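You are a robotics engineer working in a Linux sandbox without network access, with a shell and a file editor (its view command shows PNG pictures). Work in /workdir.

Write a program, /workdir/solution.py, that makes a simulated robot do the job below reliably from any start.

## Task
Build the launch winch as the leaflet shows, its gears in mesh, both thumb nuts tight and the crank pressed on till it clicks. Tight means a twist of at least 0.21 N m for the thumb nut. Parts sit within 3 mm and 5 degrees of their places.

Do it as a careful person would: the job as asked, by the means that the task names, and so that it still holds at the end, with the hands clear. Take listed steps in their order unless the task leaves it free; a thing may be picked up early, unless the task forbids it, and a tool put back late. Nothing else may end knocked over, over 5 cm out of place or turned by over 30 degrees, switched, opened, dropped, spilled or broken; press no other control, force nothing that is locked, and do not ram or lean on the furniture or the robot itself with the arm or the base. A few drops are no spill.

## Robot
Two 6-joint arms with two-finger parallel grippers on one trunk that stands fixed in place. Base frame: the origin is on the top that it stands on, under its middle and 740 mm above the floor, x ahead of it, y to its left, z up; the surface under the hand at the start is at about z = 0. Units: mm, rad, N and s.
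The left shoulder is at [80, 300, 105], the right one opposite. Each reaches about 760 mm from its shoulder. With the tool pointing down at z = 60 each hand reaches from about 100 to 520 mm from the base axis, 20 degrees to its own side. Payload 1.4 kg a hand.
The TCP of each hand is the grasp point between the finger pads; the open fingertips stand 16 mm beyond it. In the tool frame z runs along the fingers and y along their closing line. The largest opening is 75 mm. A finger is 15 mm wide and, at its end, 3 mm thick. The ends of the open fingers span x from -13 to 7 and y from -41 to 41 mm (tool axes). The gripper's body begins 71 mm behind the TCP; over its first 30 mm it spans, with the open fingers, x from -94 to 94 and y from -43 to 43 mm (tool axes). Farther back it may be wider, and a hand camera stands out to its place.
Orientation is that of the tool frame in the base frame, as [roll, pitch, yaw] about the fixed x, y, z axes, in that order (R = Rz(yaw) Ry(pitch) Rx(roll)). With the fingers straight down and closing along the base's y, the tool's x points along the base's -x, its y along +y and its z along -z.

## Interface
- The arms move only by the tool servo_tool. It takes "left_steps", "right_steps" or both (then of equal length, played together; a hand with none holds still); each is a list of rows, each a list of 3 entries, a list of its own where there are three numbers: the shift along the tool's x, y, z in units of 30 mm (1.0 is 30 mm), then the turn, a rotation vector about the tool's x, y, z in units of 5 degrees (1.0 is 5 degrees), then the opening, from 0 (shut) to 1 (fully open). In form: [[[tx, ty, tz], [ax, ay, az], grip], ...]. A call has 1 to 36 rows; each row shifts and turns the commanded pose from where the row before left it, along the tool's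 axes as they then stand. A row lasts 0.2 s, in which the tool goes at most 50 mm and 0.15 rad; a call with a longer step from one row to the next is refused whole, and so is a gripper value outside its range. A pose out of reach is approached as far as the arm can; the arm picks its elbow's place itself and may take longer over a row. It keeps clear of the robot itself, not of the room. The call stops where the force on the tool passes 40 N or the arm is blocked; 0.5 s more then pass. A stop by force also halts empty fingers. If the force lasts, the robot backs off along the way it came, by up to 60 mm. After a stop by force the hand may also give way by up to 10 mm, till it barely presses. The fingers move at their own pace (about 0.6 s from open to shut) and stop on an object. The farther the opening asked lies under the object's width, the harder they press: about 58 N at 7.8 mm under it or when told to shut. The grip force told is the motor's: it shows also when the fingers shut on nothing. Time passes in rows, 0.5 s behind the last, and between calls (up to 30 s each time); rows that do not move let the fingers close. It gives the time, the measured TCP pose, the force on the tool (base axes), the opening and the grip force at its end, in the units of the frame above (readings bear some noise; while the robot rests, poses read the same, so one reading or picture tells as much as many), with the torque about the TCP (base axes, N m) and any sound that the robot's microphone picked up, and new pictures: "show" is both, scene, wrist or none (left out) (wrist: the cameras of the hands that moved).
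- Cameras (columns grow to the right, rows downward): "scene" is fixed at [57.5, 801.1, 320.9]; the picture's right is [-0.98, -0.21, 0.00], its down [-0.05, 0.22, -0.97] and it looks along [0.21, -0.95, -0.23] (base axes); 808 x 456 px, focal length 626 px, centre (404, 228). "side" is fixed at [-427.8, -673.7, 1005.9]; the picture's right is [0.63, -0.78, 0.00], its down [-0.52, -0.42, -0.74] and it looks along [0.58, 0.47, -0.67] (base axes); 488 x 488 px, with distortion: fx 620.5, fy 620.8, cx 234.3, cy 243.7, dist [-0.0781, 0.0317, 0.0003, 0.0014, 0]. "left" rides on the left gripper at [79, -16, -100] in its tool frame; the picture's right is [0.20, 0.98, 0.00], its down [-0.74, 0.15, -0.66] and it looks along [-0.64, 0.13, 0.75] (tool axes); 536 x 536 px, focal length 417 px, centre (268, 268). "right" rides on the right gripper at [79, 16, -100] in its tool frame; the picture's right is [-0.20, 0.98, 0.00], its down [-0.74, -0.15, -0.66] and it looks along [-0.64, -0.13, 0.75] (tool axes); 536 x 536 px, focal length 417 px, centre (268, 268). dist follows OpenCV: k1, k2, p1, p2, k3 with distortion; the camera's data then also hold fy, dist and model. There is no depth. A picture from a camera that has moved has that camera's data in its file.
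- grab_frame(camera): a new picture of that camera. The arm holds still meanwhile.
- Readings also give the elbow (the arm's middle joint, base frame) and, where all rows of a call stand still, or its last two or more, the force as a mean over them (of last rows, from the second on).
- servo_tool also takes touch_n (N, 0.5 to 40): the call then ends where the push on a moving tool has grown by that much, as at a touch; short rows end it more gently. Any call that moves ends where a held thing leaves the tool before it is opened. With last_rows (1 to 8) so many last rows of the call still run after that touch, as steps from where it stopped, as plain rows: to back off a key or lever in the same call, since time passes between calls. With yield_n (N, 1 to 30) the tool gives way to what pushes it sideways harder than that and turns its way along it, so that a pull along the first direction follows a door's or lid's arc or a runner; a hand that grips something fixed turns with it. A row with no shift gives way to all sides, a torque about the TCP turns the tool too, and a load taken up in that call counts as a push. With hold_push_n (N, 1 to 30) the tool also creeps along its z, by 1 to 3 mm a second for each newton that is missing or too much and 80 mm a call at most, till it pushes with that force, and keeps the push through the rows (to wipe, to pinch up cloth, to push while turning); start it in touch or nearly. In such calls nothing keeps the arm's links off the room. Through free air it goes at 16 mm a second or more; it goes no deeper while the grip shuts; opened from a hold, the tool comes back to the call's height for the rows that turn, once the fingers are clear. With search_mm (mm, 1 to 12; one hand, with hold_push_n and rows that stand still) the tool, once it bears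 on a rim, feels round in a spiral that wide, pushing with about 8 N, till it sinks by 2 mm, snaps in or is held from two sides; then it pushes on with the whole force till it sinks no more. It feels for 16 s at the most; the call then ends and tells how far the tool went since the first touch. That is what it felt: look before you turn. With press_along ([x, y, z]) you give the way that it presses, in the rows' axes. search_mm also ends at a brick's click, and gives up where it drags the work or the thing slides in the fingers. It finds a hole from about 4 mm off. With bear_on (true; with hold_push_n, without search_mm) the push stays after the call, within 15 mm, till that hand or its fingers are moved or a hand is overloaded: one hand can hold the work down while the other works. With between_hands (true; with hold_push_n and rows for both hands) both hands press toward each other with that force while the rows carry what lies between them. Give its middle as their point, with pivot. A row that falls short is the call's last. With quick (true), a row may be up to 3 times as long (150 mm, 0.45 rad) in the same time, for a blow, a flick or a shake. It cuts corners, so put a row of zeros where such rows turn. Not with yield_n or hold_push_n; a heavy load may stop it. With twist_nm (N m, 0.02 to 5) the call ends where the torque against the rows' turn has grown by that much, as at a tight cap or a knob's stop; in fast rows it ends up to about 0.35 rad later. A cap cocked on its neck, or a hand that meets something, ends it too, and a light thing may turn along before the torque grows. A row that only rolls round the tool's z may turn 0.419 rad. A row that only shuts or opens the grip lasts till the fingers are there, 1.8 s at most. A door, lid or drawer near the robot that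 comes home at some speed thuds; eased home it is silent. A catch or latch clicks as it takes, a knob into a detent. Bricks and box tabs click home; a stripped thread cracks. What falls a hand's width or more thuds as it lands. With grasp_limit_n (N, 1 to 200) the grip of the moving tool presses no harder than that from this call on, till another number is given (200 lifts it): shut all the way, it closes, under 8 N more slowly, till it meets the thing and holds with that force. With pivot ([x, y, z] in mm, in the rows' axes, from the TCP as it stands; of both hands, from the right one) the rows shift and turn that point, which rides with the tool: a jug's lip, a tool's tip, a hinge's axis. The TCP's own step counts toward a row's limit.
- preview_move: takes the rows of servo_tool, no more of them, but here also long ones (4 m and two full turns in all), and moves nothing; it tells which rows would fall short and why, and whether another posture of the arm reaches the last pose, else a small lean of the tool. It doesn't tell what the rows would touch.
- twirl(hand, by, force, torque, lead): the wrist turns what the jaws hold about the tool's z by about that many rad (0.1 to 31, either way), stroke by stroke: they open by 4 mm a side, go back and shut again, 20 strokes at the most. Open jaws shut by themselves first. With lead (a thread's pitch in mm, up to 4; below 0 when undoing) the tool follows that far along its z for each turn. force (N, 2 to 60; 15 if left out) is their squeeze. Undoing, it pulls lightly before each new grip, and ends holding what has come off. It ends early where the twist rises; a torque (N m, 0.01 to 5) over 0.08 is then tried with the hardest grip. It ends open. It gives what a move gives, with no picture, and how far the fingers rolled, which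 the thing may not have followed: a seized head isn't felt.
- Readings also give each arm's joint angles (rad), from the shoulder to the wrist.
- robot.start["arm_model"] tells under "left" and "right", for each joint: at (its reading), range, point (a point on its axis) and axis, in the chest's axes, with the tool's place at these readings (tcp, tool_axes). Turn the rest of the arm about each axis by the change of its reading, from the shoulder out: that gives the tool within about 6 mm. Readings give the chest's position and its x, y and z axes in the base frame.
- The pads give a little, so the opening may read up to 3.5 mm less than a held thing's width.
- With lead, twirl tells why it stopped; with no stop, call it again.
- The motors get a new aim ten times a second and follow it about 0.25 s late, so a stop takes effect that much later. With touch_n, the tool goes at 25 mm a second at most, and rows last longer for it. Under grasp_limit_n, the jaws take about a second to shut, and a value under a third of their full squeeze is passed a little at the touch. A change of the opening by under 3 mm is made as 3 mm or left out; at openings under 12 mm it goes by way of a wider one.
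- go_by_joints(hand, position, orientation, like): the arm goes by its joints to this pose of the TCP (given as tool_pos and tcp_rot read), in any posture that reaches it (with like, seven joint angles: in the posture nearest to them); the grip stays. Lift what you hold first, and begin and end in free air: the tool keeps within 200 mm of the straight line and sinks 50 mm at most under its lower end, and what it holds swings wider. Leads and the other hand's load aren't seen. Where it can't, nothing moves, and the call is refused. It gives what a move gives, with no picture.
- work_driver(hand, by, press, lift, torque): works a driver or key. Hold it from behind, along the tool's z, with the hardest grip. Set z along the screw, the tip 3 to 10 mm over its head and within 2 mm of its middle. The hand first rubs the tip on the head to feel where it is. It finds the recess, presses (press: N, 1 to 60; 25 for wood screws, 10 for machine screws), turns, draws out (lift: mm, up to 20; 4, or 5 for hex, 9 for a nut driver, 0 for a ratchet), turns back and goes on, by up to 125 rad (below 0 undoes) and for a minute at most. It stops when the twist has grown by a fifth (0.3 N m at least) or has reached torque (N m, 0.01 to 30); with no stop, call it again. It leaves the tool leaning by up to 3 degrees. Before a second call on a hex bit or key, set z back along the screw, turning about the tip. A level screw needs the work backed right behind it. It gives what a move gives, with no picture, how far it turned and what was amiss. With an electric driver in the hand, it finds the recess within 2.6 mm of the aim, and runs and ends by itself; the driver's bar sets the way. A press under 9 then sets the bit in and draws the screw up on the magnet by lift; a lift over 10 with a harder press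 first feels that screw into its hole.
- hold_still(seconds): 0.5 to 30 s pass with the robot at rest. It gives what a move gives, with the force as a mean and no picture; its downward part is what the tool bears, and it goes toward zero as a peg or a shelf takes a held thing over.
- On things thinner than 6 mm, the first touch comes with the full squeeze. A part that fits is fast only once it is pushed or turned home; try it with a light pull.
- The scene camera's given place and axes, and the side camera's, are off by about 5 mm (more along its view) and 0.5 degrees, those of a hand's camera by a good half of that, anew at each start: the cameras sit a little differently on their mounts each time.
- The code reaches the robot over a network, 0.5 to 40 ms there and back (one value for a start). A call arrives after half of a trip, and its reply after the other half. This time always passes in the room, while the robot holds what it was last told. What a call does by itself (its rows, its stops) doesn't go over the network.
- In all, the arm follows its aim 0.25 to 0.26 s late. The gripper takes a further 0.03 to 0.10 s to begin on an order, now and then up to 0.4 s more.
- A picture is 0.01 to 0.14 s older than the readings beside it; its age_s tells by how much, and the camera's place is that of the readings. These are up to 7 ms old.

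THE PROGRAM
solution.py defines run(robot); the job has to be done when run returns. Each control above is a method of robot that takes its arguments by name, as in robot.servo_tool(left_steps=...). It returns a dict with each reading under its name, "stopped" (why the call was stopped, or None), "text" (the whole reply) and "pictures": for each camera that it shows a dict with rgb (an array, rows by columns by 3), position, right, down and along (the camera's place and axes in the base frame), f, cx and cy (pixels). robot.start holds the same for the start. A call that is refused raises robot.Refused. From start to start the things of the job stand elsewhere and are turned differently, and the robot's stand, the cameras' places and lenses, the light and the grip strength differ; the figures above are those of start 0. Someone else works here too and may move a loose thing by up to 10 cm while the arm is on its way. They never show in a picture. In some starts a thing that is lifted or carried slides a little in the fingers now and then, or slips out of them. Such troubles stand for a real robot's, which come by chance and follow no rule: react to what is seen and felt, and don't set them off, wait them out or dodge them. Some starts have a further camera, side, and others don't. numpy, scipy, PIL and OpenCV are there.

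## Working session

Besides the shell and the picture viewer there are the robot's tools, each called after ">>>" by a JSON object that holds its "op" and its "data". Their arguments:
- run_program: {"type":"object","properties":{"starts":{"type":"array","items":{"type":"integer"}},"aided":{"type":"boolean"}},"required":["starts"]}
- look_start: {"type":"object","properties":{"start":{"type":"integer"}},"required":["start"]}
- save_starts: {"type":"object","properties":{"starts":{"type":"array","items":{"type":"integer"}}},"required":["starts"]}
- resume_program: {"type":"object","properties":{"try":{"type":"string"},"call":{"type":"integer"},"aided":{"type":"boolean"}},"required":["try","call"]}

Start 0 reads:
clock: 0.0
left_tool_pos: [399.5, 296.6, 133.5]
left_tcp_rot: [-3.133, 0.007, -3.135]
left_contact_force: [-0.4, 0.1, 0.8]
left_wrist_torque: [-0.03, -0.02, -0.01]
left_grip_width: 75.0
left_grasp_force: 0.1
left_joint angles: [0.005, 0.435, 0.0, 1.258, 1.442, 1.562, 0.01]
left_elbow: [191.0, 299.1, 344.1]
right_tool_pos: [399.3, -296.8, 130.8]
right_tcp_rot: [3.135, 0.006, 3.133]
right_contact_force: [-0.6, 0.5, 0.0]
right_wrist_torque: [0.01, -0.03, 0.01]
right_grip_width: 75.0
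right_grasp_force: 0.1
right_joint angles: [0.005, 0.435, 0.0, 1.271, 1.431, 1.564, 0.014]
right_elbow: [191.0, -298.9, 344.9]
chest position: [-0.1, 0.0, 105.0]
chest axes: [[1.0, 0.0, 0.0], [0.0, 1.0, 0.0], [0.0, 0.0, 1.0]]
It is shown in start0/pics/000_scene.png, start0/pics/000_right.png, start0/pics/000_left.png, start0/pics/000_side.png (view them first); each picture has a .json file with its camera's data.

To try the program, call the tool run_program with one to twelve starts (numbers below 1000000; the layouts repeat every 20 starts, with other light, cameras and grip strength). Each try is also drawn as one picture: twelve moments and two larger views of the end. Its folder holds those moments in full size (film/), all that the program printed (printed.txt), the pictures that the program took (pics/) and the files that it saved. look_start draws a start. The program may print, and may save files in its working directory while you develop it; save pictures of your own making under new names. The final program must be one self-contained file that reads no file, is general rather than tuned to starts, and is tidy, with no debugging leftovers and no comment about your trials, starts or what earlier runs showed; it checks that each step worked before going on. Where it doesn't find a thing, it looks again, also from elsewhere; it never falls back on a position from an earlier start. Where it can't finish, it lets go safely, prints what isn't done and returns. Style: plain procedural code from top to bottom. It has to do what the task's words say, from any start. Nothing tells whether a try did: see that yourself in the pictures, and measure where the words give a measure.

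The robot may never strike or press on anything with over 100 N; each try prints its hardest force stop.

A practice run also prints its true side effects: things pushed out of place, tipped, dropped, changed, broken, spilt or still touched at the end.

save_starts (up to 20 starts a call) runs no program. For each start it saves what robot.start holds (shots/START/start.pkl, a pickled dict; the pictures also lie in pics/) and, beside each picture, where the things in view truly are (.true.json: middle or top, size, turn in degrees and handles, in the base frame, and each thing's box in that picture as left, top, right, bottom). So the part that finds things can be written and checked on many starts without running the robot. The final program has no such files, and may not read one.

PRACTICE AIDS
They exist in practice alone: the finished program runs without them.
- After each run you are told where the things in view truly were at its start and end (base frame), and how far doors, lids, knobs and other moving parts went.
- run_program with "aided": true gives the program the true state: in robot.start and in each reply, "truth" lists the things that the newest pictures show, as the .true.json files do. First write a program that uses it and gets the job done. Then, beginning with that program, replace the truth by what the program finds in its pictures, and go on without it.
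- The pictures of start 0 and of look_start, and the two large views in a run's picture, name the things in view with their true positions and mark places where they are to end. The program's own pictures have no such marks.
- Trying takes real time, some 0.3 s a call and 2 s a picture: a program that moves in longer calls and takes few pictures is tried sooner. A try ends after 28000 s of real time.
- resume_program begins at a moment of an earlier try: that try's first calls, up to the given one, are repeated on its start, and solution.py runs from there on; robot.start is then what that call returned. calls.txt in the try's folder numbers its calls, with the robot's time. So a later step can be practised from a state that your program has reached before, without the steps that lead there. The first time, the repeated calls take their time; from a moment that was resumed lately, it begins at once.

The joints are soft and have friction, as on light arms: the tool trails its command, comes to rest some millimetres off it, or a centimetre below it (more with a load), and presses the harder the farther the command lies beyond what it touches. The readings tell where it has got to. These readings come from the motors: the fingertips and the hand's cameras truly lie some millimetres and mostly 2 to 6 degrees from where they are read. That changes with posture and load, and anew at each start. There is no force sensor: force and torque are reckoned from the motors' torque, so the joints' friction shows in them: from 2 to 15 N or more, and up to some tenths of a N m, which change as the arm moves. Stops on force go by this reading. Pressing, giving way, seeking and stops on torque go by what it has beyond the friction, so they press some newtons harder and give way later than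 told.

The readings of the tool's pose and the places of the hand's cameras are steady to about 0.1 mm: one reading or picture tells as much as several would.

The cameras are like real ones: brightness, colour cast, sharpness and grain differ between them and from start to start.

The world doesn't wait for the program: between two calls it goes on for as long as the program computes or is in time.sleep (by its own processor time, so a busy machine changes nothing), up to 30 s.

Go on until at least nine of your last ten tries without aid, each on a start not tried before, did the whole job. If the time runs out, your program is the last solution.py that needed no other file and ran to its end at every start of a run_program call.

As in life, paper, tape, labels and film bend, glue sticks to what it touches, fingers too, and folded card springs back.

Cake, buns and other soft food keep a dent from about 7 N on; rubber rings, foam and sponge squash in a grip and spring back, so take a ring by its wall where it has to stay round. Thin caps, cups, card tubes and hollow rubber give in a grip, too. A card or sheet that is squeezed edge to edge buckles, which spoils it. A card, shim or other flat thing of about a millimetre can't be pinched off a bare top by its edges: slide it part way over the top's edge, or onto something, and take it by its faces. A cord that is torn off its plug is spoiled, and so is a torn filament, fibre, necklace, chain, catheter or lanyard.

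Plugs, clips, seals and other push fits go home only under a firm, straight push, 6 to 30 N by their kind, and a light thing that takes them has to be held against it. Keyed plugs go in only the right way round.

```bash
cd /workdir; ls -laR . | head -60; nproc; free -g; python3 -c "import cv2, numpy, scipy; print(cv2.__version__, numpy.__version__, scipy.__version__)"; pip list 2>/dev/null
```

```text
.:
total 16
drwxr-xr-x  4 agent agent 4096 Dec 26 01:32 .
drwxr-xr-x 22 root  root  4096 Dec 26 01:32 ..
drwxr-xr-x  2 agent agent 4096 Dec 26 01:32 pics
drwxr-xr-x  3 agent agent 4096 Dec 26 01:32 start0

./pics:
total 8
drwxr-xr-x 2 agent agent 4096 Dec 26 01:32 .
drwxr-xr-x 4 agent agent 4096 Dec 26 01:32 ..

./start0:
total 12
drwxr-xr-x 3 agent agent 4096 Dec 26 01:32 .
drwxr-xr-x 4 agent agent 4096 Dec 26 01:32 ..
drwxr-xr-x 2 agent agent 4096 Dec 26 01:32 pics

./start0/pics:
total 1580
drwxr-xr-x 2 agent agent   4096 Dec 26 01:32 .
drwxr-xr-x 3 agent agent   4096 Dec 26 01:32 ..
-rw-r--r-- 1 agent agent    195 Jan  1  1970 000_left.json
-rw-r--r-- 1 agent agent 294387 Jan  1  1970 000_left.png
-rw-r--r-- 1 agent agent    195 Jan  1  1970 000_right.json
-rw-r--r-- 1 agent agent 380336 Jan  1  1970 000_right.png
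-rw-r--r-- 1 agent agent    193 Jan  1  1970 000_scene.json
-rw-r--r-- 1 agent agent 524976 Jan  1  1970 000_scene.png
-rw-r--r-- 1 agent agent    275 Jan  1  1970 000_side.json
-rw-r--r-- 1 agent agent 385341 Jan  1  1970 000_side.png
2
               total        used        free      shared  buff/cache   available
Mem:               3           0           3           0           0           3
Swap:              0           0           0
4.12.0 2.3.5 1.16.1
```

View /workdir/start0/pics/000_scene.png

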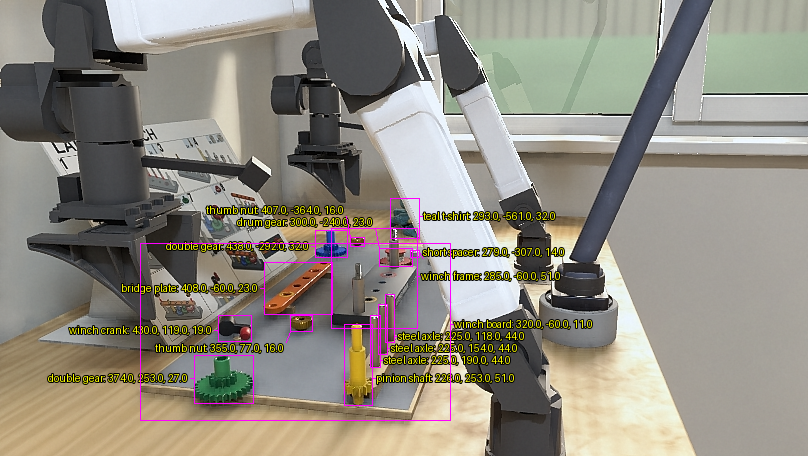

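View /workdir/start0/pics/000_right.png

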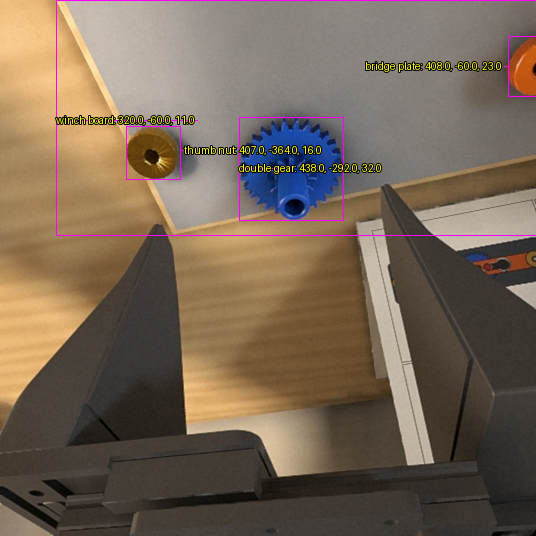

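View /workdir/start0/pics/000_left.png

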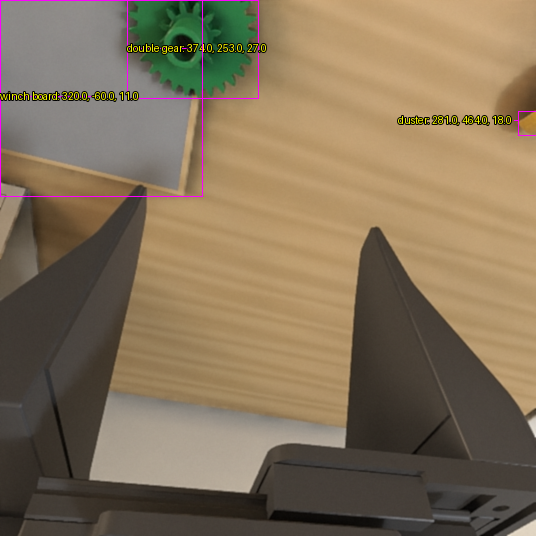

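View /workdir/start0/pics/000_side.png

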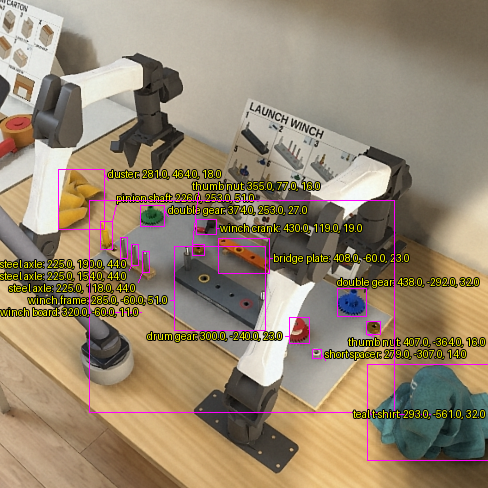

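>>> {"op": "save_starts", "data": {"starts": [0,1,2,3,4,5,6,7,8,9,10,11,12,13,14,15,16,17,18,19]}}

```text
shots/0: start.pkl, pics/000_scene.true.json, pics/000_right.true.json, pics/000_left.true.json, pics/000_side.true.json
shots/1: start.pkl, pics/000_scene.true.json, pics/000_right.true.json, pics/000_left.true.json, pics/000_side.true.json
shots/2: start.pkl, pics/000_scene.true.json, pics/000_right.true.json, pics/000_left.true.json, pics/000_side.true.json
shots/3: start.pkl, pics/000_scene.true.json, pics/000_right.true.json, pics/000_left.true.json, pics/000_side.true.json
shots/4: start.pkl, pics/000_scene.true.json, pics/000_right.true.json, pics/000_left.true.json, pics/000_side.true.json
shots/5: start.pkl, pics/000_scene.true.json, pics/000_right.true.json, pics/000_left.true.json, pics/000_side.true.json
shots/6: start.pkl, pics/000_scene.true.json, pics/000_right.true.json, pics/000_left.true.json, pics/000_side.true.json
shots/7: start.pkl, pics/000_scene.true.json, pics/000_right.true.json, pics/000_left.true.json, pics/000_side.true.json
shots/8: start.pkl, pics/000_scene.true.json, pics/000_right.true.json, pics/000_left.true.json, pics/000_side.true.json
shots/9: start.pkl, pics/000_scene.true.json, pics/000_right.true.json, pics/000_left.true.json, pics/000_side.true.json
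shots/10: start.pkl, pics/000_scene.true.json, pics/000_right.true.json, pics/000_left.true.json, pics/000_side.true.json
shots/11: start.pkl, pics/000_scene.true.json, pics/000_right.true.json, pics/000_left.true.json, pics/000_side.true.json
shots/12: start.pkl, pics/000_scene.true.json, pics/000_right.true.json, pics/000_left.true.json, pics/000_side.true.json
shots/13: start.pkl, pics/000_scene.true.json, pics/000_right.true.json, pics/000_left.true.json, pics/000_side.true.json
shots/14: start.pkl, pics/000_scene.true.json, pics/000_right.true.json, pics/000_left.true.json, pics/000_side.true.json
shots/15: start.pkl, pics/000_scene.true.json, pics/000_right.true.json, pics/000_left.true.json, pics/000_side.true.json
shots/16: start.pkl, pics/000_scene.true.json, pics/000_right.true.json, pics/000_left.true.json, pics/000_side.true.json
shots/17: start.pkl, pics/000_scene.true.json, pics/000_right.true.json, pics/000_left.true.json, pics/000_side.true.json
shots/18: start.pkl, pics/000_scene.true.json, pics/000_right.true.json, pics/000_left.true.json, pics/000_side.true.json
shots/19: start.pkl, pics/000_scene.true.json, pics/000_right.true.json, pics/000_left.true.json, pics/000_side.true.json
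```

```bash
cd /workdir; cat start0/pics/*.json; ls -R shots | head -40
```

```text
{"position": [320.1, 280.1, 233.0], "right": [-0.2101, 0.9777, -0.0084], "down": [0.7336, 0.1634, 0.6596], "along": [0.6463, 0.1325, -0.7516], "f": 417.2, "cx": 268.0, "cy": 268.0, "age_s": 0.03}{"position": [318.9, -280.5, 230.6], "right": [0.2113, 0.9774, 0.0086], "down": [0.734, -0.1644, 0.659], "along": [0.6455, -0.1329, -0.7521], "f": 417.2, "cx": 268.0, "cy": 268.0, "age_s": 0.037}{"position": [57.5, 801.1, 320.9], "right": [-0.9773, -0.212, 0.0], "down": [-0.0481, 0.2215, -0.974], "along": [0.2065, -0.9518, -0.2267], "f": 626.4, "cx": 404.0, "cy": 228.0, "age_s": 0.038}{"position": [-427.8, -673.7, 1005.9], "right": [0.6306, -0.7761, 0.0], "down": [-0.5199, -0.4223, -0.7425], "along": [0.5763, 0.4682, -0.6698], "f": 620.5, "cx": 234.3, "cy": 243.7, "fy": 620.8, "dist": [-0.0781, 0.0317, 0.0003, 0.0014, 0], "model": "radial", "age_s": 0.02}shots:
0
1
10
11
12
13
14
15
16
17
18
19
2
3
4
5
6
7
8
9

shots/0:
pics
start.pkl

shots/0/pics:
000_left.json
000_left.png
000_left.true.json
000_right.json
000_right.png
000_right.true.json
000_scene.json
000_scene.png
000_scene.true.json
000_side.json
000_side.png
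000_side.true.json
```

```bash
cd /workdir; cat shots/0/pics/000_side.true.json; echo; python3 -c "
import pickle
s=pickle.load(open('shots/0/start.pkl','rb'))
for k,v in s.items():
    if k=='pictures':
        for c,p in v.items(): print(c,{a:(b if a!='rgb' else b.shape) for a,b in p.items()})
    else: print(k,':',v)
"
```

```text
{"time_s": 0.0, "things": [{"name": "steel axle", "centre": [225.0, 190.0, 44.0], "size": [10.0, 10.0, 70.0], "yaw": -90.0, "tilt": 0, "foot_top_z": [9.0, 79.0], "box": [120, 237, 127, 258]}, {"name": "steel axle", "centre": [225.0, 154.0, 44.0], "size": [10.0, 10.0, 70.0], "yaw": -90.0, "tilt": 0, "foot_top_z": [9.0, 79.0], "box": [131, 244, 138, 265]}, {"name": "steel axle", "centre": [225.0, 118.0, 44.0], "size": [10.0, 10.0, 70.0], "yaw": -90.0, "tilt": 0, "foot_top_z": [9.0, 79.0], "box": [142, 251, 149, 272]}, {"name": "pinion shaft", "centre": [226.0, 253.0, 51.0], "size": [28.0, 28.0, 84.0], "yaw": 113.0, "tilt": 0, "foot_top_z": [9.0, 93.0], "box": [100, 221, 112, 249]}, {"name": "short spacer", "centre": [279.0, -307.0, 14.0], "size": [18.0, 18.0, 9.0], "yaw": 7.0, "tilt": 0, "foot_top_z": [9.0, 18.0], "box": [312, 349, 321, 358]}, {"name": "double gear", "centre": [438.0, -292.0, 32.0], "size": [60.0, 60.0, 45.0], "yaw": -101.0, "tilt": 0, "foot_top_z": [9.0, 54.0], "box": [337, 288, 366, 316]}, {"name": "double gear", "centre": [374.0, 253.0, 27.0], "size": [60.0, 60.0, 36.0], "yaw": 85.0, "tilt": 0, "foot_top_z": [9.0, 45.0], "box": [140, 205, 164, 226]}, {"name": "drum gear", "centre": [300.0, -240.0, 23.0], "size": [60.0, 60.0, 27.0], "yaw": -80.0, "tilt": 0, "foot_top_z": [9.0, 36.0], "box": [289, 317, 309, 343]}, {"name": "bridge plate", "centre": [408.0, -60.0, 23.0], "size": [236.0, 26.0, 8.0], "yaw": -90.0, "tilt": 0, "foot_top_z":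 [19.0, 27.0], "box": [218, 238, 269, 273]}, {"name": "thumb nut", "centre": [355.0, 77.0, 16.0], "size": [28.0, 28.0, 14.0], "yaw": 159.0, "tilt": 0, "foot_top_z": [9.0, 23.0], "box": [192, 244, 204, 255]}, {"name": "thumb nut", "centre": [407.0, -364.0, 16.0], "size": [28.0, 28.0, 14.0], "yaw": -155.0, "tilt": 0, "foot_top_z": [9.0, 23.0], "box": [366, 321, 380, 334]}, {"name": "winch crank", "centre": [430.0, 119.0, 19.0], "size": [41.0, 22.0, 39.0], "yaw": -155.0, "tilt": 91, "foot_top_z": [4.0, 34.0], "box": [196, 219, 216, 234]}, {"name": "duster", "centre": [281.0, 464.0, 18.0], "corners": [[165.0, 423.0, 1.0], [372.0, 429.0, 10.0], [375.0, 516.0, 5.0], [243.0, 550.0, 1.0]], "top_z": 66.0, "own_corners": [[375.0, 516.0, 5.0], [372.0, 429.0, 10.0], [190.0, 457.0, 1.0], [243.0, 550.0, 1.0]], "lies_open": 0.25, "box": [58, 169, 104, 229]}, {"name": "winch frame", "centre": [285.0, -60.0, 51.0], "size": [240.0, 72.0, 84.0], "yaw": -90.0, "tilt": 0, "foot_top_z": [9.0, 93.0], "box": [174, 246, 265, 330]}, {"name": "winch board", "centre": [320.0, -60.0, 11.0], "size": [640.0, 300.0, 22.0], "yaw": -90.0, "tilt": 0, "foot_top_z": [0.0, 22.0], "box": [89, 200, 394, 412]}, {"name": "teal t-shirt", "centre": [293.0, -561.0, 32.0], "corners": [[192.0, -510.0, 4.0], [340.0, -678.0, 8.0], [392.0, -605.0, 2.0], [222.0, -461.0, 4.0]], "top_z": 111.0, "own_corners": [[214.0, -565.0, 1.0], [286.0, -557.0, 1.0], [342.0, -659.0, 1.0], [238.0, -484.0, 1.0]], "lies_open": 0.21, "neck": [377.0, -583.0, 5.0], "box": [367, 364, 493, 460]}]}
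stopped : None
text : clock: 0.0
left_tool_pos: [399.5, 296.6, 133.5]
left_tcp_rot: [-3.133, 0.007, -3.135]
left_contact_force: [-0.4, 0.1, 0.8]
left_wrist_torque: [-0.03, -0.02, -0.01]
left_grip_width: 75.0
left_grasp_force: 0.1
left_joint angles: [0.005, 0.435, 0.0, 1.258, 1.442, 1.562, 0.01]
left_elbow: [191.0, 299.1, 344.1]
right_tool_pos: [399.3, -296.8, 130.8]
right_tcp_rot: [3.135, 0.006, 3.133]
right_contact_force: [-0.6, 0.5, 0.0]
right_wrist_torque: [0.01, -0.03, 0.01]
right_grip_width: 75.0
right_grasp_force: 0.1
right_joint angles: [0.005, 0.435, 0.0, 1.271, 1.431, 1.564, 0.014]
right_elbow: [191.0, -298.9, 344.9]
chest position: [-0.1, 0.0, 105.0]
chest axes: [[1.0, 0.0, 0.0], [0.0, 1.0, 0.0], [0.0, 0.0, 1.0]]
clock : 0.0
left_tool_pos : [399.5, 296.6, 133.5]
left_tcp_rot : [-3.133, 0.007, -3.135]
left_contact_force : [-0.4, 0.1, 0.8]
left_wrist_torque : [-0.03, -0.02, -0.01]
left_grip_width : 75.0
left_grasp_force : 0.1
left_joint angles : [0.005, 0.435, 0.0, 1.258, 1.442, 1.562, 0.01]
left_elbow : [191.0, 299.1, 344.1]
right_tool_pos : [399.3, -296.8, 130.8]
right_tcp_rot : [3.135, 0.006, 3.133]
right_contact_force : [-0.6, 0.5, 0.0]
right_wrist_torque : [0.01, -0.03, 0.01]
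right_grip_width : 75.0
right_grasp_force : 0.1
right_joint angles : [0.005, 0.435, 0.0, 1.271, 1.431, 1.564, 0.014]
right_elbow : [191.0, -298.9, 344.9]
chest position : [-0.1, 0.0, 105.0]
chest axes : [[1.0, 0.0, 0.0], [0.0, 1.0, 0.0], [0.0, 0.0, 1.0]]
scene {'position': array([ 57.5, 801.1, 320.9]), 'right': array([-0.9773, -0.212 ,  0.    ]), 'down': array([-0.0481,  0.2215, -0.974 ]), 'along': array([ 0.2065, -0.9518, -0.2267]), 'f': 626.4, 'cx': 404.0, 'cy': 228.0, 'age_s': 0.038, 'rgb': (456, 808, 3)}
right {'position': array([ 318.9, -280.5,  230.6]), 'right': array([0.2113, 0.9774, 0.0086]), 'down': array([ 0.734 , -0.1644,  0.659 ]), 'along': array([ 0.6455, -0.1329, -0.7521]), 'f': 417.2, 'cx': 268.0, 'cy': 268.0, 'age_s': 0.037, 'rgb': (536, 536, 3)}
left {'position': array([320.1, 280.1, 233. ]), 'right': array([-0.2101,  0.9777, -0.0084]), 'down': array([0.7336, 0.1634, 0.6596]), 'along': array([ 0.6463,  0.1325, -0.7516]), 'f': 417.2, 'cx': 268.0, 'cy': 268.0, 'age_s': 0.03, 'rgb': (536, 536, 3)}
side {'position': array([-427.8, -673.7, 1005.9]), 'right': array([ 0.6306, -0.7761,  0.    ]), 'down': array([-0.5199, -0.4223, -0.7425]), 'along': array([ 0.5763,  0.4682, -0.6698]), 'f': 620.5, 'cx': 234.3, 'cy': 243.7, 'fy': 620.8, 'dist': array([-0.0781,  0.0317,  0.0003,  0.0014,  0.    ]), 'model': 'radial', 'age_s': 0.02, 'rgb': (488, 488, 3)}
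arm_model : {'left': {'at': [0.00454, 0.43494, 0.0, 1.25856, 1.44094, 1.56242, 0.01117], 'range': [[-2.58309, 3.01942], [-1.53589, 2.05949], [0.0, 0.0], [0.03491, 3.05433], [-1.53589, 1.53589], [0.03491, 3.10669], [-2.05949, 2.05949]], 'point': [[60.0, 300.0, -40.9], [80.0, 299.9, 0.0], [80.0, 299.9, 0.0], [191.3, 299.4, 239.4], [441.8, 298.3, 269.0], [481.8, 298.1, 195.3], [442.5, 298.0, 159.7]], 'axis': [[0.0, 0.0, -1.0], [0.0045, 1.0, 0.0], [0.0, 0.0, 0.0], [0.0045, 1.0, 0.0], [0.0045, 1.0, 0.0], [1.0, -0.0045, 0.0071], [-0.0071, 0.0083, 0.9999]], 'slides': [False, False, False, False, False, False, False], 'tcp': [399.5, 296.6, 28.4], 'tool_axes': [[-1.0, -0.0067, -0.007], [-0.0067, 0.9999, -0.0084], [0.0071, -0.0083, -0.9999]]}, 'right': {'at': [0.00471, 0.43441, 0.0, 1.27043, 1.43082, 1.56399, 0.01396], 'range': [[-2.58309, 3.01942], [-1.53589, 2.05949], [0.0, 0.0], [0.03491, 3.05433], [-1.53589, 1.53589], [0.03491, 3.10669], [-2.05949, 2.05949]], 'point': [[60.0, -300.0, -40.9], [80.0, -299.9, 0.0], [80.0, -299.9, 0.0], [191.1, -299.4, 239.5], [441.9, -298.2, 266.3], [481.9, -298.0, 192.5], [442.6, -298.0, 157.0]], 'axis': [[0.0, 0.0, 1.0], [-0.0047, 1.0, 0.0], [0.0, 0.0, 0.0], [-0.0047, 1.0, 0.0], [-0.0047, 1.0, 0.0], [-1.0, -0.0047, -0.006], [0.006, 0.0068, -1.0]], 'slides': [False, False, False, False, False, False, False], 'tcp': [399.4, -296.7, 25.7], 'tool_axes': [[-0.9999, 0.0092, -0.0059], [0.0092, 0.9999, 0.0068], [0.006, 0.0068, -1.0]]}}
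```

```bash
cd /workdir; mkdir -p v; python3 -c "
import cv2,numpy as np
ims=[cv2.imread(f'shots/{i}/pics/000_side.png') for i in range(20)]
print([None if m is None else m.shape for m in ims])
print([cv2.imread(f'shots/{i}/pics/000_scene.png').shape for i in range(20)])
print([cv2.imread(f'shots/{i}/pics/000_left.png').shape for i in range(20)])
ims=[cv2.resize(m,(400,400)) for m in ims]
cv2.imwrite('v/sides.jpg',np.vstack([np.hstack(ims[r*5:r*5+5]) for r in range(4)]))
ims=[cv2.resize(cv2.imread(f'shots/{i}/pics/000_scene.png'),(505,285)) for i in range(20)]
cv2.imwrite('v/scenes.jpg',np.vstack([np.hstack(ims[r*4:r*4+4]) for r in range(5)]))
"
```

```text
[(488, 488, 3), (488, 488, 3), (488, 488, 3), (488, 488, 3), (488, 488, 3), (488, 488, 3), (488, 488, 3), (488, 488, 3), (488, 488, 3), (488, 488, 3), (488, 488, 3), (488, 488, 3), (488, 488, 3), (488, 488, 3), (488, 488, 3), (488, 488, 3), (488, 488, 3), (488, 488, 3), (488, 488, 3), (488, 488, 3)]
[(456, 808, 3), (456, 808, 3), (456, 808, 3), (456, 808, 3), (456, 808, 3), (456, 808, 3), (456, 808, 3), (456, 808, 3), (456, 808, 3), (456, 808, 3), (456, 808, 3), (456, 808, 3), (456, 808, 3), (456, 808, 3), (456, 808, 3), (456, 808, 3), (456, 808, 3), (456, 808, 3), (456, 808, 3), (456, 808, 3)]
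[(536, 536, 3), (536, 536, 3), (536, 536, 3), (536, 536, 3), (536, 536, 3), (536, 536, 3), (536, 536, 3), (536, 536, 3), (536, 536, 3), (536, 536, 3), (536, 536, 3), (536, 536, 3), (536, 536, 3), (536, 536, 3), (536, 536, 3), (536, 536, 3), (536, 536, 3), (536, 536, 3), (536, 536, 3), (536, 536, 3)]
```

View /workdir/v/sides.jpg

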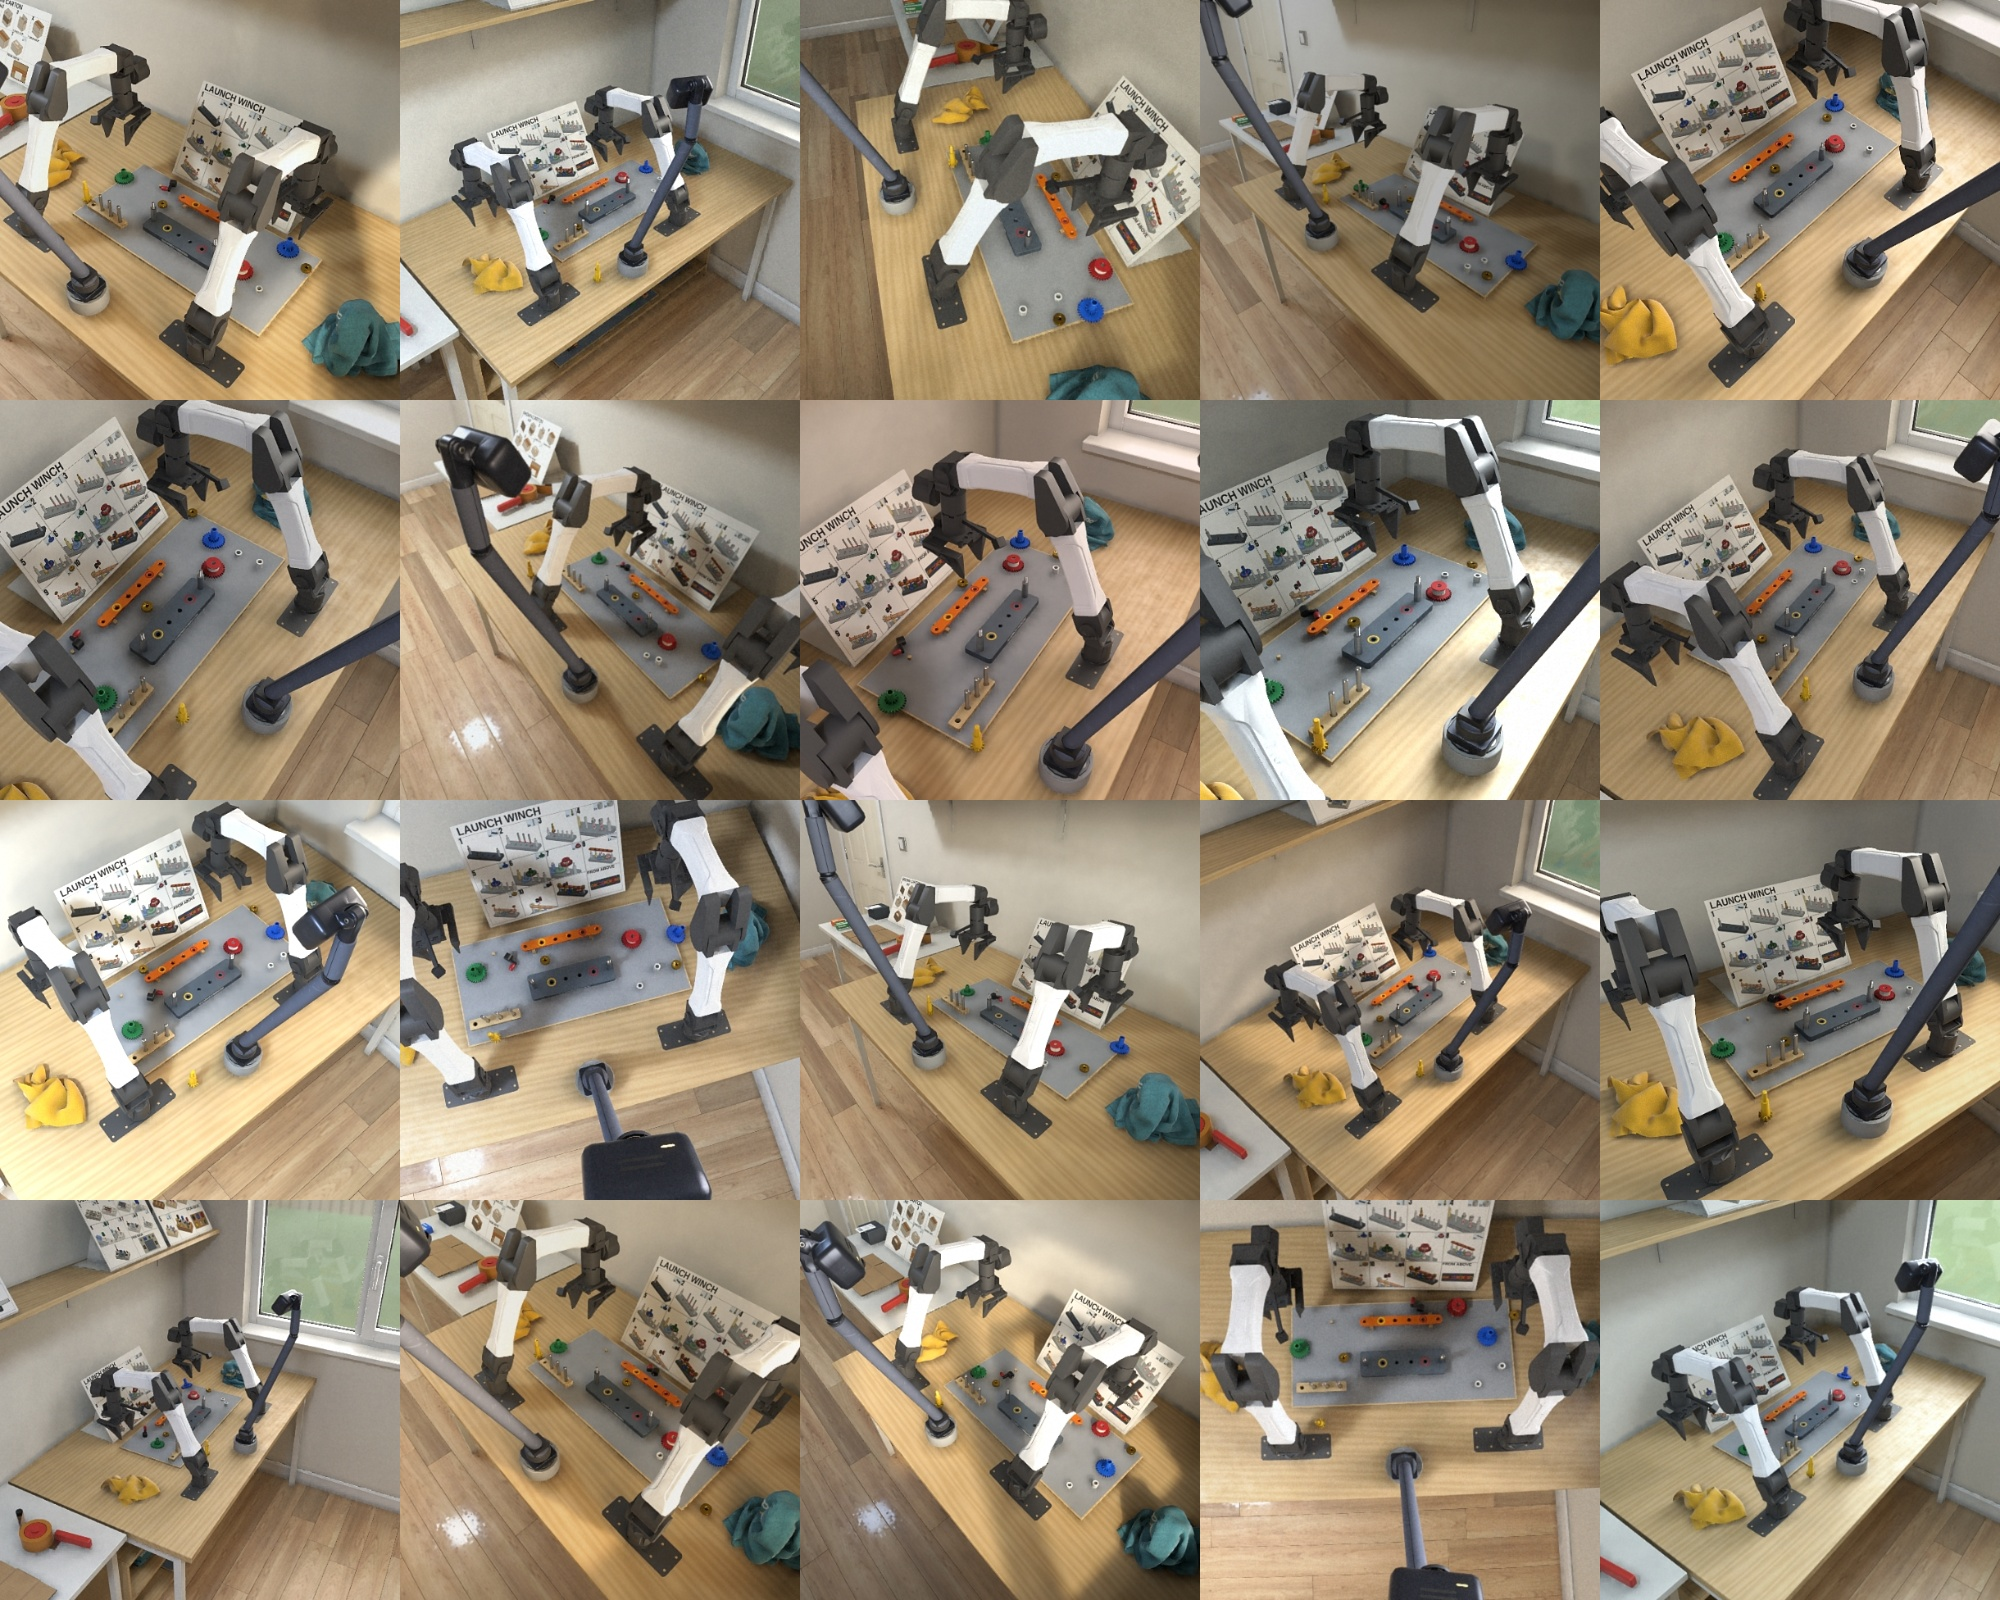

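View /workdir/v/scenes.jpg

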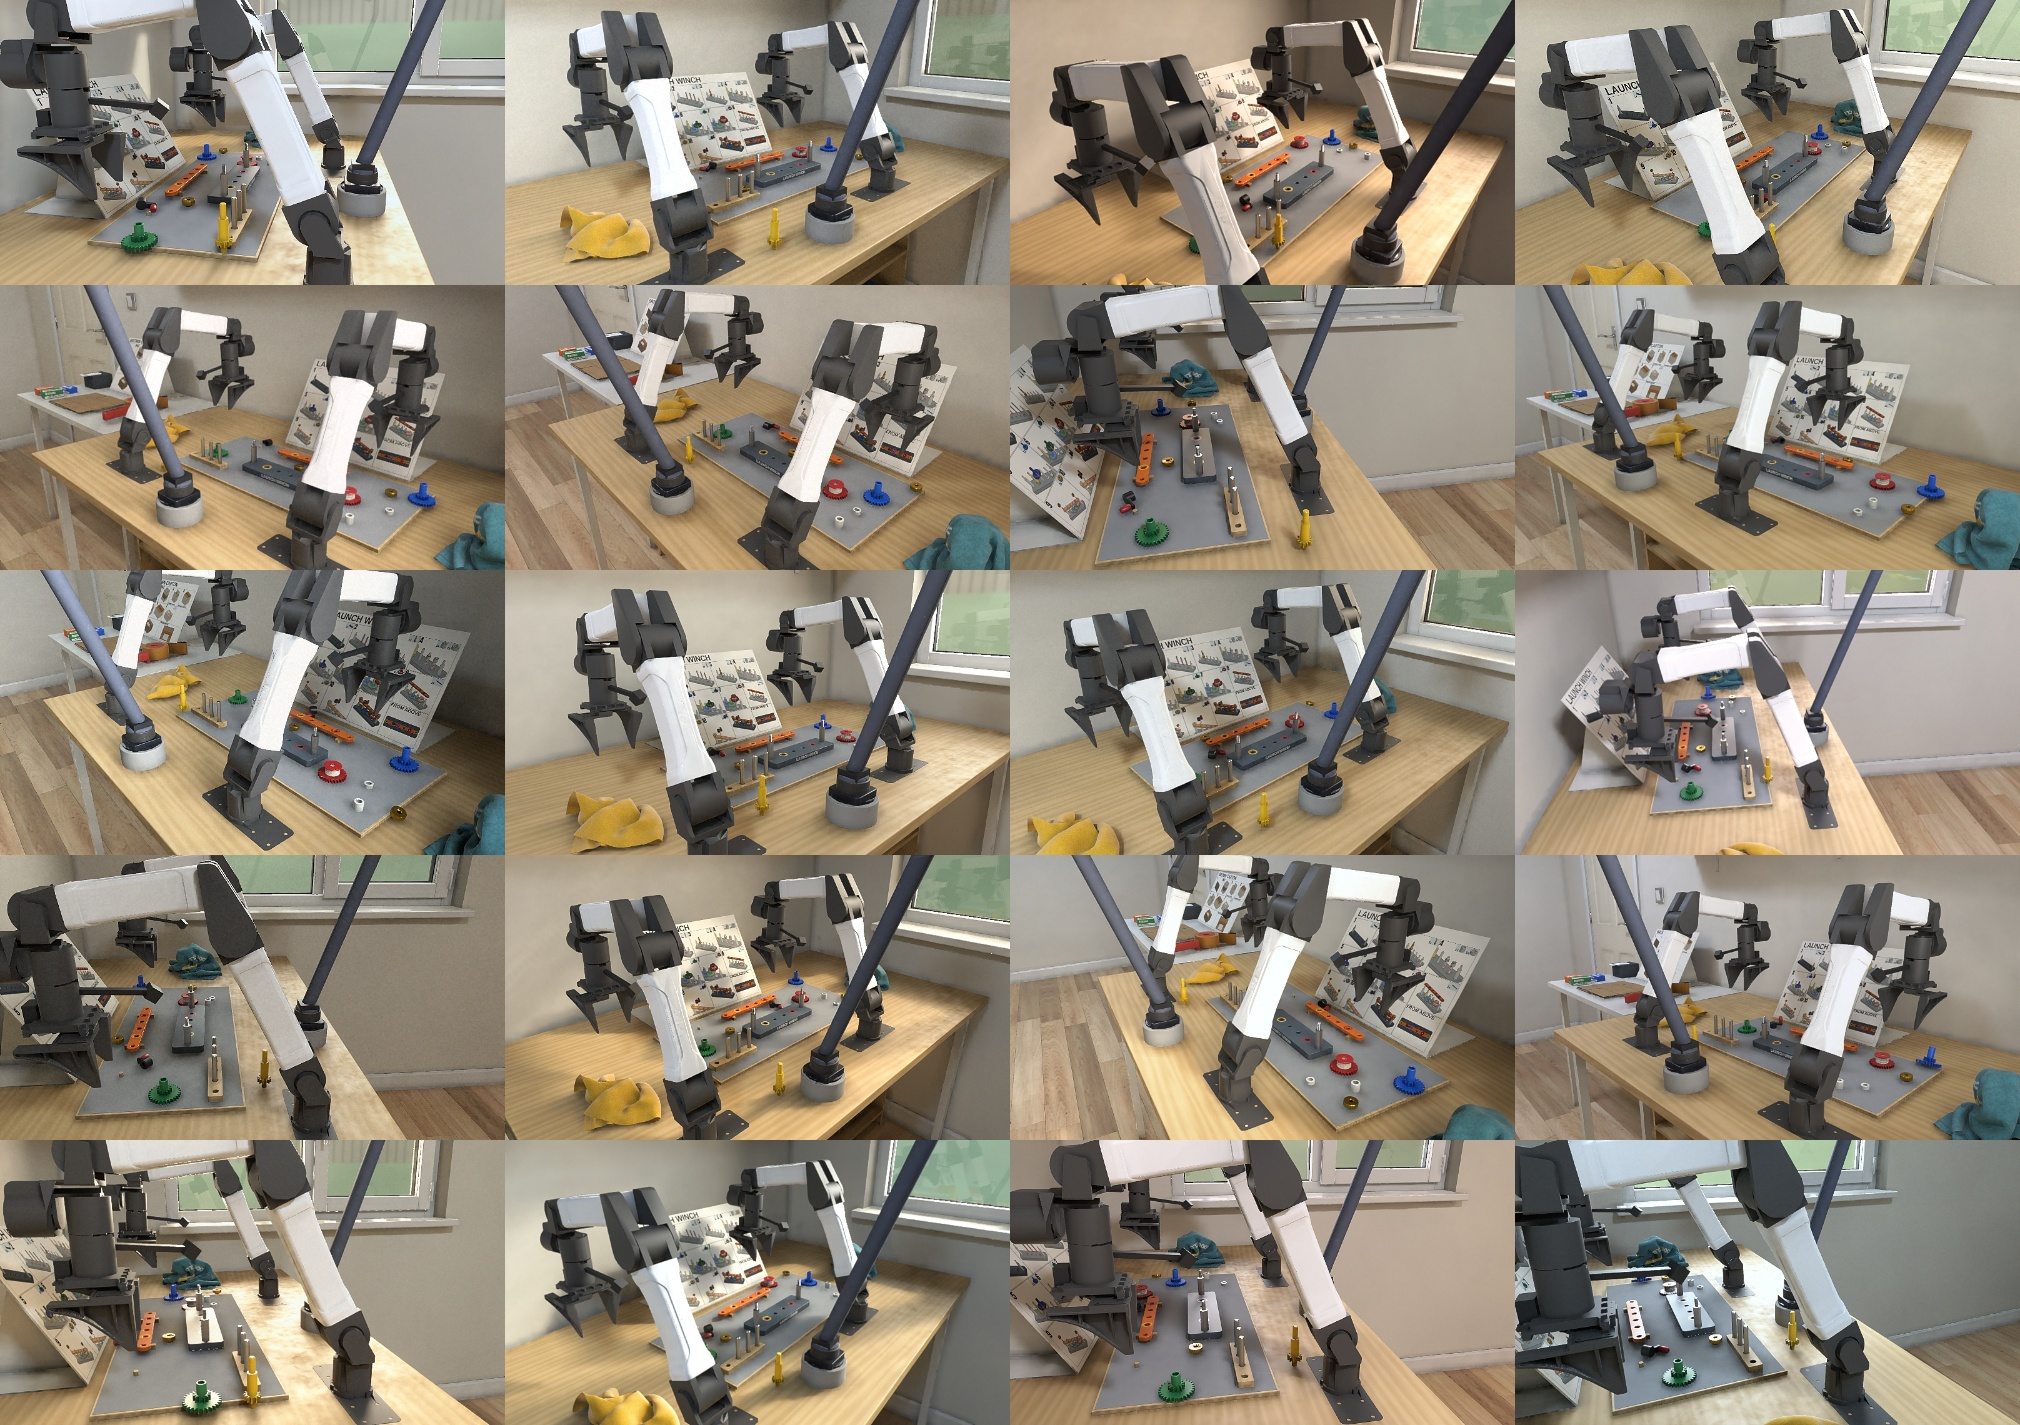

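```bash
cd /workdir; python3 -c "
import json,glob
for i in range(20):
    T={}
    for f in glob.glob(f'shots/{i}/pics/*.true.json'):
        for t in json.load(open(f))['things']:
            T[(t['name'],tuple(t['centre']))]=t
    s=''
    for k,t in sorted(T.items()):
        if i<4: print('   ',t['name'],[int(x) for x in t['centre']],[int(x) for x in t.get('size',[])],t.get('yaw'),t.get('tilt'),t.get('foot_top_z'))
        elif t['name'] in('winch board','winch frame') or 'size' not in t: s+=f\"{t['name']} {[int(x) for x in t['centre']]} {t.get('yaw')}; \"
    print(i,len(T),s)
"
```

```text
    bridge plate [408, -60, 23] [236, 26, 8] -90.0 0 [19.0, 27.0]
    double gear [374, 253, 27] [60, 60, 36] 85.0 0 [9.0, 45.0]
    double gear [438, -292, 32] [60, 60, 45] -101.0 0 [9.0, 54.0]
    drum gear [300, -240, 23] [60, 60, 27] -80.0 0 [9.0, 36.0]
    duster [281, 464, 18] [] None None None
    pinion shaft [226, 253, 51] [28, 28, 84] 113.0 0 [9.0, 93.0]
    short spacer [279, -307, 14] [18, 18, 9] 7.0 0 [9.0, 18.0]
    steel axle [225, 118, 44] [10, 10, 70] -90.0 0 [9.0, 79.0]
    steel axle [225, 154, 44] [10, 10, 70] -90.0 0 [9.0, 79.0]
    steel axle [225, 190, 44] [10, 10, 70] -90.0 0 [9.0, 79.0]
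    teal t-shirt [293, -561, 32] [] None None None
    thumb nut [355, 77, 16] [28, 28, 14] 159.0 0 [9.0, 23.0]
    thumb nut [407, -364, 16] [28, 28, 14] -155.0 0 [9.0, 23.0]
    winch board [320, -60, 11] [640, 300, 22] -90.0 0 [0.0, 22.0]
    winch crank [430, 119, 19] [41, 22, 39] -155.0 91 [4.0, 34.0]
    winch frame [285, -60, 51] [240, 72, 84] -90.0 0 [9.0, 93.0]
0 16 
    bridge plate [408, -160, 23] [236, 26, 8] -90.0 0 [19.0, 27.0]
    double gear [319, 134, 27] [60, 60, 36] 111.0 0 [9.0, 45.0]
    double gear [364, -457, 32] [60, 60, 45] 40.0 0 [9.0, 54.0]
    drum gear [379, -331, 23] [60, 60, 27] 89.0 0 [9.0, 36.0]
    duster [281, 364, 18] [] None None None
    pinion shaft [28, 131, 42] [28, 28, 84] -120.0 0 [0.0, 84.0]
    short spacer [237, -361, 14] [18, 18, 9] 6.0 0 [9.0, 18.0]
    steel axle [225, 18, 44] [10, 10, 70] -90.0 0 [9.0, 79.0]
    steel axle [225, 54, 44] [10, 10, 70] -90.0 0 [9.0, 79.0]
    steel axle [225, 90, 44] [10, 10, 70] -90.0 0 [9.0, 79.0]
    tall spacer [268, -433, 18] [18, 18, 18] -146.0 0 [9.0, 27.0]
    thumb nut [230, -446, 16] [28, 28, 14] -90.0 0 [9.0, 23.0]
    thumb nut [263, 9, 16] [28, 28, 14] 137.0 0 [9.0, 23.0]
    winch board [320, -160, 11] [640, 300, 22] -90.0 0 [0.0, 22.0]
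    winch crank [463, -18, 19] [41, 22, 39] 121.0 91 [4.0, 34.0]
    winch frame [285, -160, 51] [240, 72, 84] -90.0 0 [9.0, 93.0]
1 16 
    bridge plate [408, -160, 23] [236, 26, 8] -90.0 0 [19.0, 27.0]
    double gear [316, 169, 25] [60, 60, 36] 18.0 17 [-3.0, 53.0]
    double gear [363, -464, 32] [60, 60, 45] -3.0 0 [9.0, 54.0]
    drum gear [434, -377, 23] [60, 60, 27] -138.0 0 [9.0, 36.0]
    duster [281, 364, 18] [] None None None
    pinion shaft [179, 81, 51] [28, 28, 84] 66.0 0 [9.0, 93.0]
    short spacer [306, -412, 14] [18, 18, 9] -165.0 0 [9.0, 18.0]
    steel axle [225, 18, 44] [10, 10, 70] -90.0 0 [9.0, 79.0]
    steel axle [225, 54, 44] [10, 10, 70] -90.0 0 [9.0, 79.0]
    steel axle [225, 90, 44] [10, 10, 70] -90.0 0 [9.0, 79.0]
    tall spacer [216, -420, 18] [18, 18, 18] 113.0 0 [9.0, 27.0]
    thumb nut [285, -464, 16] [28, 28, 14] 57.0 0 [9.0, 23.0]
    thumb nut [455, -59, 16] [28, 28, 14] -158.0 0 [9.0, 23.0]
    winch board [320, -160, 11] [640, 300, 22] -90.0 0 [0.0, 22.0]
    winch crank [337, 6, 19] [41, 22, 39] 178.0 91 [4.0, 34.0]
    winch frame [285, -160, 51] [240, 72, 84] -90.0 0 [9.0, 93.0]
2 16 
    bridge plate [408, -160, 23] [236, 26, 8] -90.0 0 [19.0, 27.0]
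    double gear [281, 156, 27] [60, 60, 36] 110.0 0 [9.0, 45.0]
    double gear [339, -474, 32] [60, 60, 45] -144.0 0 [9.0, 54.0]
    drum gear [300, -340, 23] [60, 60, 27] -80.0 0 [9.0, 36.0]
    duster [281, 364, 18] [] None None None
    pinion shaft [126, 166, 42] [28, 28, 84] -37.0 0 [0.0, 84.0]
    short spacer [278, -407, 14] [18, 18, 9] 155.0 0 [9.0, 18.0]
    steel axle [225, 18, 44] [10, 10, 70] -90.0 0 [9.0, 79.0]
    steel axle [225, 54, 44] [10, 10, 70] -90.0 0 [9.0, 79.0]
    steel axle [225, 90, 44] [10, 10, 70] -90.0 0 [9.0, 79.0]
    tall spacer [215, -392, 18] [18, 18, 18] -90.0 0 [9.0, 27.0]
    thumb nut [230, -446, 16] [28, 28, 14] -90.0 0 [9.0, 23.0]
    thumb nut [355, -43, 16] [28, 28, 14] 112.0 0 [9.0, 23.0]
    winch board [320, -160, 11] [640, 300, 22] -90.0 0 [0.0, 22.0]
    winch crank [260, 2, 19] [41, 22, 39] -75.0 91 [4.0, 34.0]
    winch frame [285, -160, 51] [240, 72, 84] -90.0 0 [9.0, 93.0]
3 16 
4 16 duster [281, 464, 18] None; winch board [320, -60, 11] -90.0; winch frame [285, -60, 51] -90.0; 
5 16 duster [281, 464, 18] None; winch frame [285, -60, 51] -90.0; 
6 16 teal t-shirt [293, -361, 32] None; winch board [320, 140, 11] -90.0; winch frame [285, 140, 51] -90.0; 
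7 16 duster [281, 264, 18] None; winch board [320, -260, 11] -90.0; winch frame [285, -260, 51] -90.0; 
8 16 duster [281, 364, 18] None; winch board [320, -160, 11] -90.0; winch frame [285, -160, 51] -90.0; 
9 16 duster [281, 364, 18] None; winch board [320, -160, 11] -90.0; winch frame [285, -160, 51] -90.0; 
10 16 duster [231, 464, 18] None; winch board [270, -60, 11] -90.0; 
11 16 duster [281, 514, 18] None; teal t-shirt [293, -511, 32] None; winch frame [285, -10, 51] -90.0; 
12 16 duster [281, 464, 18] None; winch board [320, -60, 11] -90.0; winch frame [285, -60, 51] -90.0; 
13 16 duster [281, 364, 18] None; winch board [320, -160, 11] -90.0; winch frame [285, -160, 51] -90.0; 
14 16 duster [281, 364, 18] None; winch board [320, -160, 11] -90.0; winch frame [285, -160, 51] -90.0; 
15 16 duster [281, 464, 18] None; winch board [320, -60, 11] -90.0; winch frame [285, -60, 51] -90.0; 
16 16 duster [281, 514, 18] None; teal t-shirt [293, -511, 32] None; winch frame [285, -10, 51] -90.0; 
17 16 duster [231, 364, 18] None; winch board [270, -160, 11] -90.0; 
18 16 duster [281, 514, 18] None; teal t-shirt [293, -511, 32] None; winch frame [285, -10, 51] -90.0; 
19 16 duster [231, 414, 18] None; winch board [270, -110, 11] -90.0; winch frame [235, -110, 51] -90.0; 
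```

```bash
cd /workdir; cat > solution.py <<'EOF'
import numpy as np, cv2
from scipy.spatial.transform import Rotation as Rot
DOWN = np.diag([-1., 1., -1.])
def pose(r, h):
    return np.array(r[h+'_tool_pos'], float), Rot.from_euler('xyz', r[h+'_tcp_rot']).as_matrix()
def rows_to(p0, R0, p1, R1, g, step=25., ang=0.1):
    rv = Rot.from_matrix(R0.T @ R1).as_rotvec()
    n = int(max(1, np.ceil(np.linalg.norm(p1-p0)/step), np.ceil(np.linalg.norm(rv)/ang)))
    rows = []
    for i in range(n):
        Ri = R0 @ Rot.from_rotvec(rv*i/n).as_matrix()
        rows.append([(Ri.T @ (p1-p0)/n/30).tolist(), (np.degrees(rv/n)/5).tolist(), g])
    return rows
def ori(yaw=0, pitch=0):
    return Rot.from_euler('z', yaw, degrees=True).as_matrix() @ Rot.from_euler('y', -pitch, degrees=True).as_matrix() @ DOWN
def run(robot):
    print([m for m in dir(robot) if not m.startswith('_')])
    r = robot.start
    h = 'right'
    def go(p, R, g=1.0, show='wrist'):
        nonlocal r
        p0, R0 = pose(r, h)
        r = robot.servo_tool(**{h+'_steps': rows_to(p0, R0, np.array(p, float), R, g)}, show=show)
        p1, R1 = pose(r, h)
        print(p, 'err', (p1-p).round(1), np.degrees(Rot.from_matrix(R1 @ R.T).as_rotvec()).round(2), r['stopped'], r[h+'_joint angles'], r[h+'_contact_force'], r['clock'])
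        return r
    go([380,-280,230], ori(0,30))
    print(r['text']); print(r.keys())
    go([400,-60,260], ori(8,50))
    for y in (30,-60,-150):
        for x,z in ((480,260),(440,190)):
            go([x,y,z], ori(8,50))
    go([400,-60,260], ori(8,20))
    go([330,-60,220], ori(8,0))
    go([330,-60,160], ori(8,-20))
    go([380,-60,160], ori(8,-20))
    go([330,-200,160], ori(8,0))
    go([330,-300,120], ori(8,0))
    go([330,-300,120], ori(8,0), 0.0)
    h = 'left'
    go([330,200,160], ori(-8,0))
    go([260,170,140], ori(-8,0))
    go([430,119,100], ori(-8,0))
EOF
```

```text
(no output)
```

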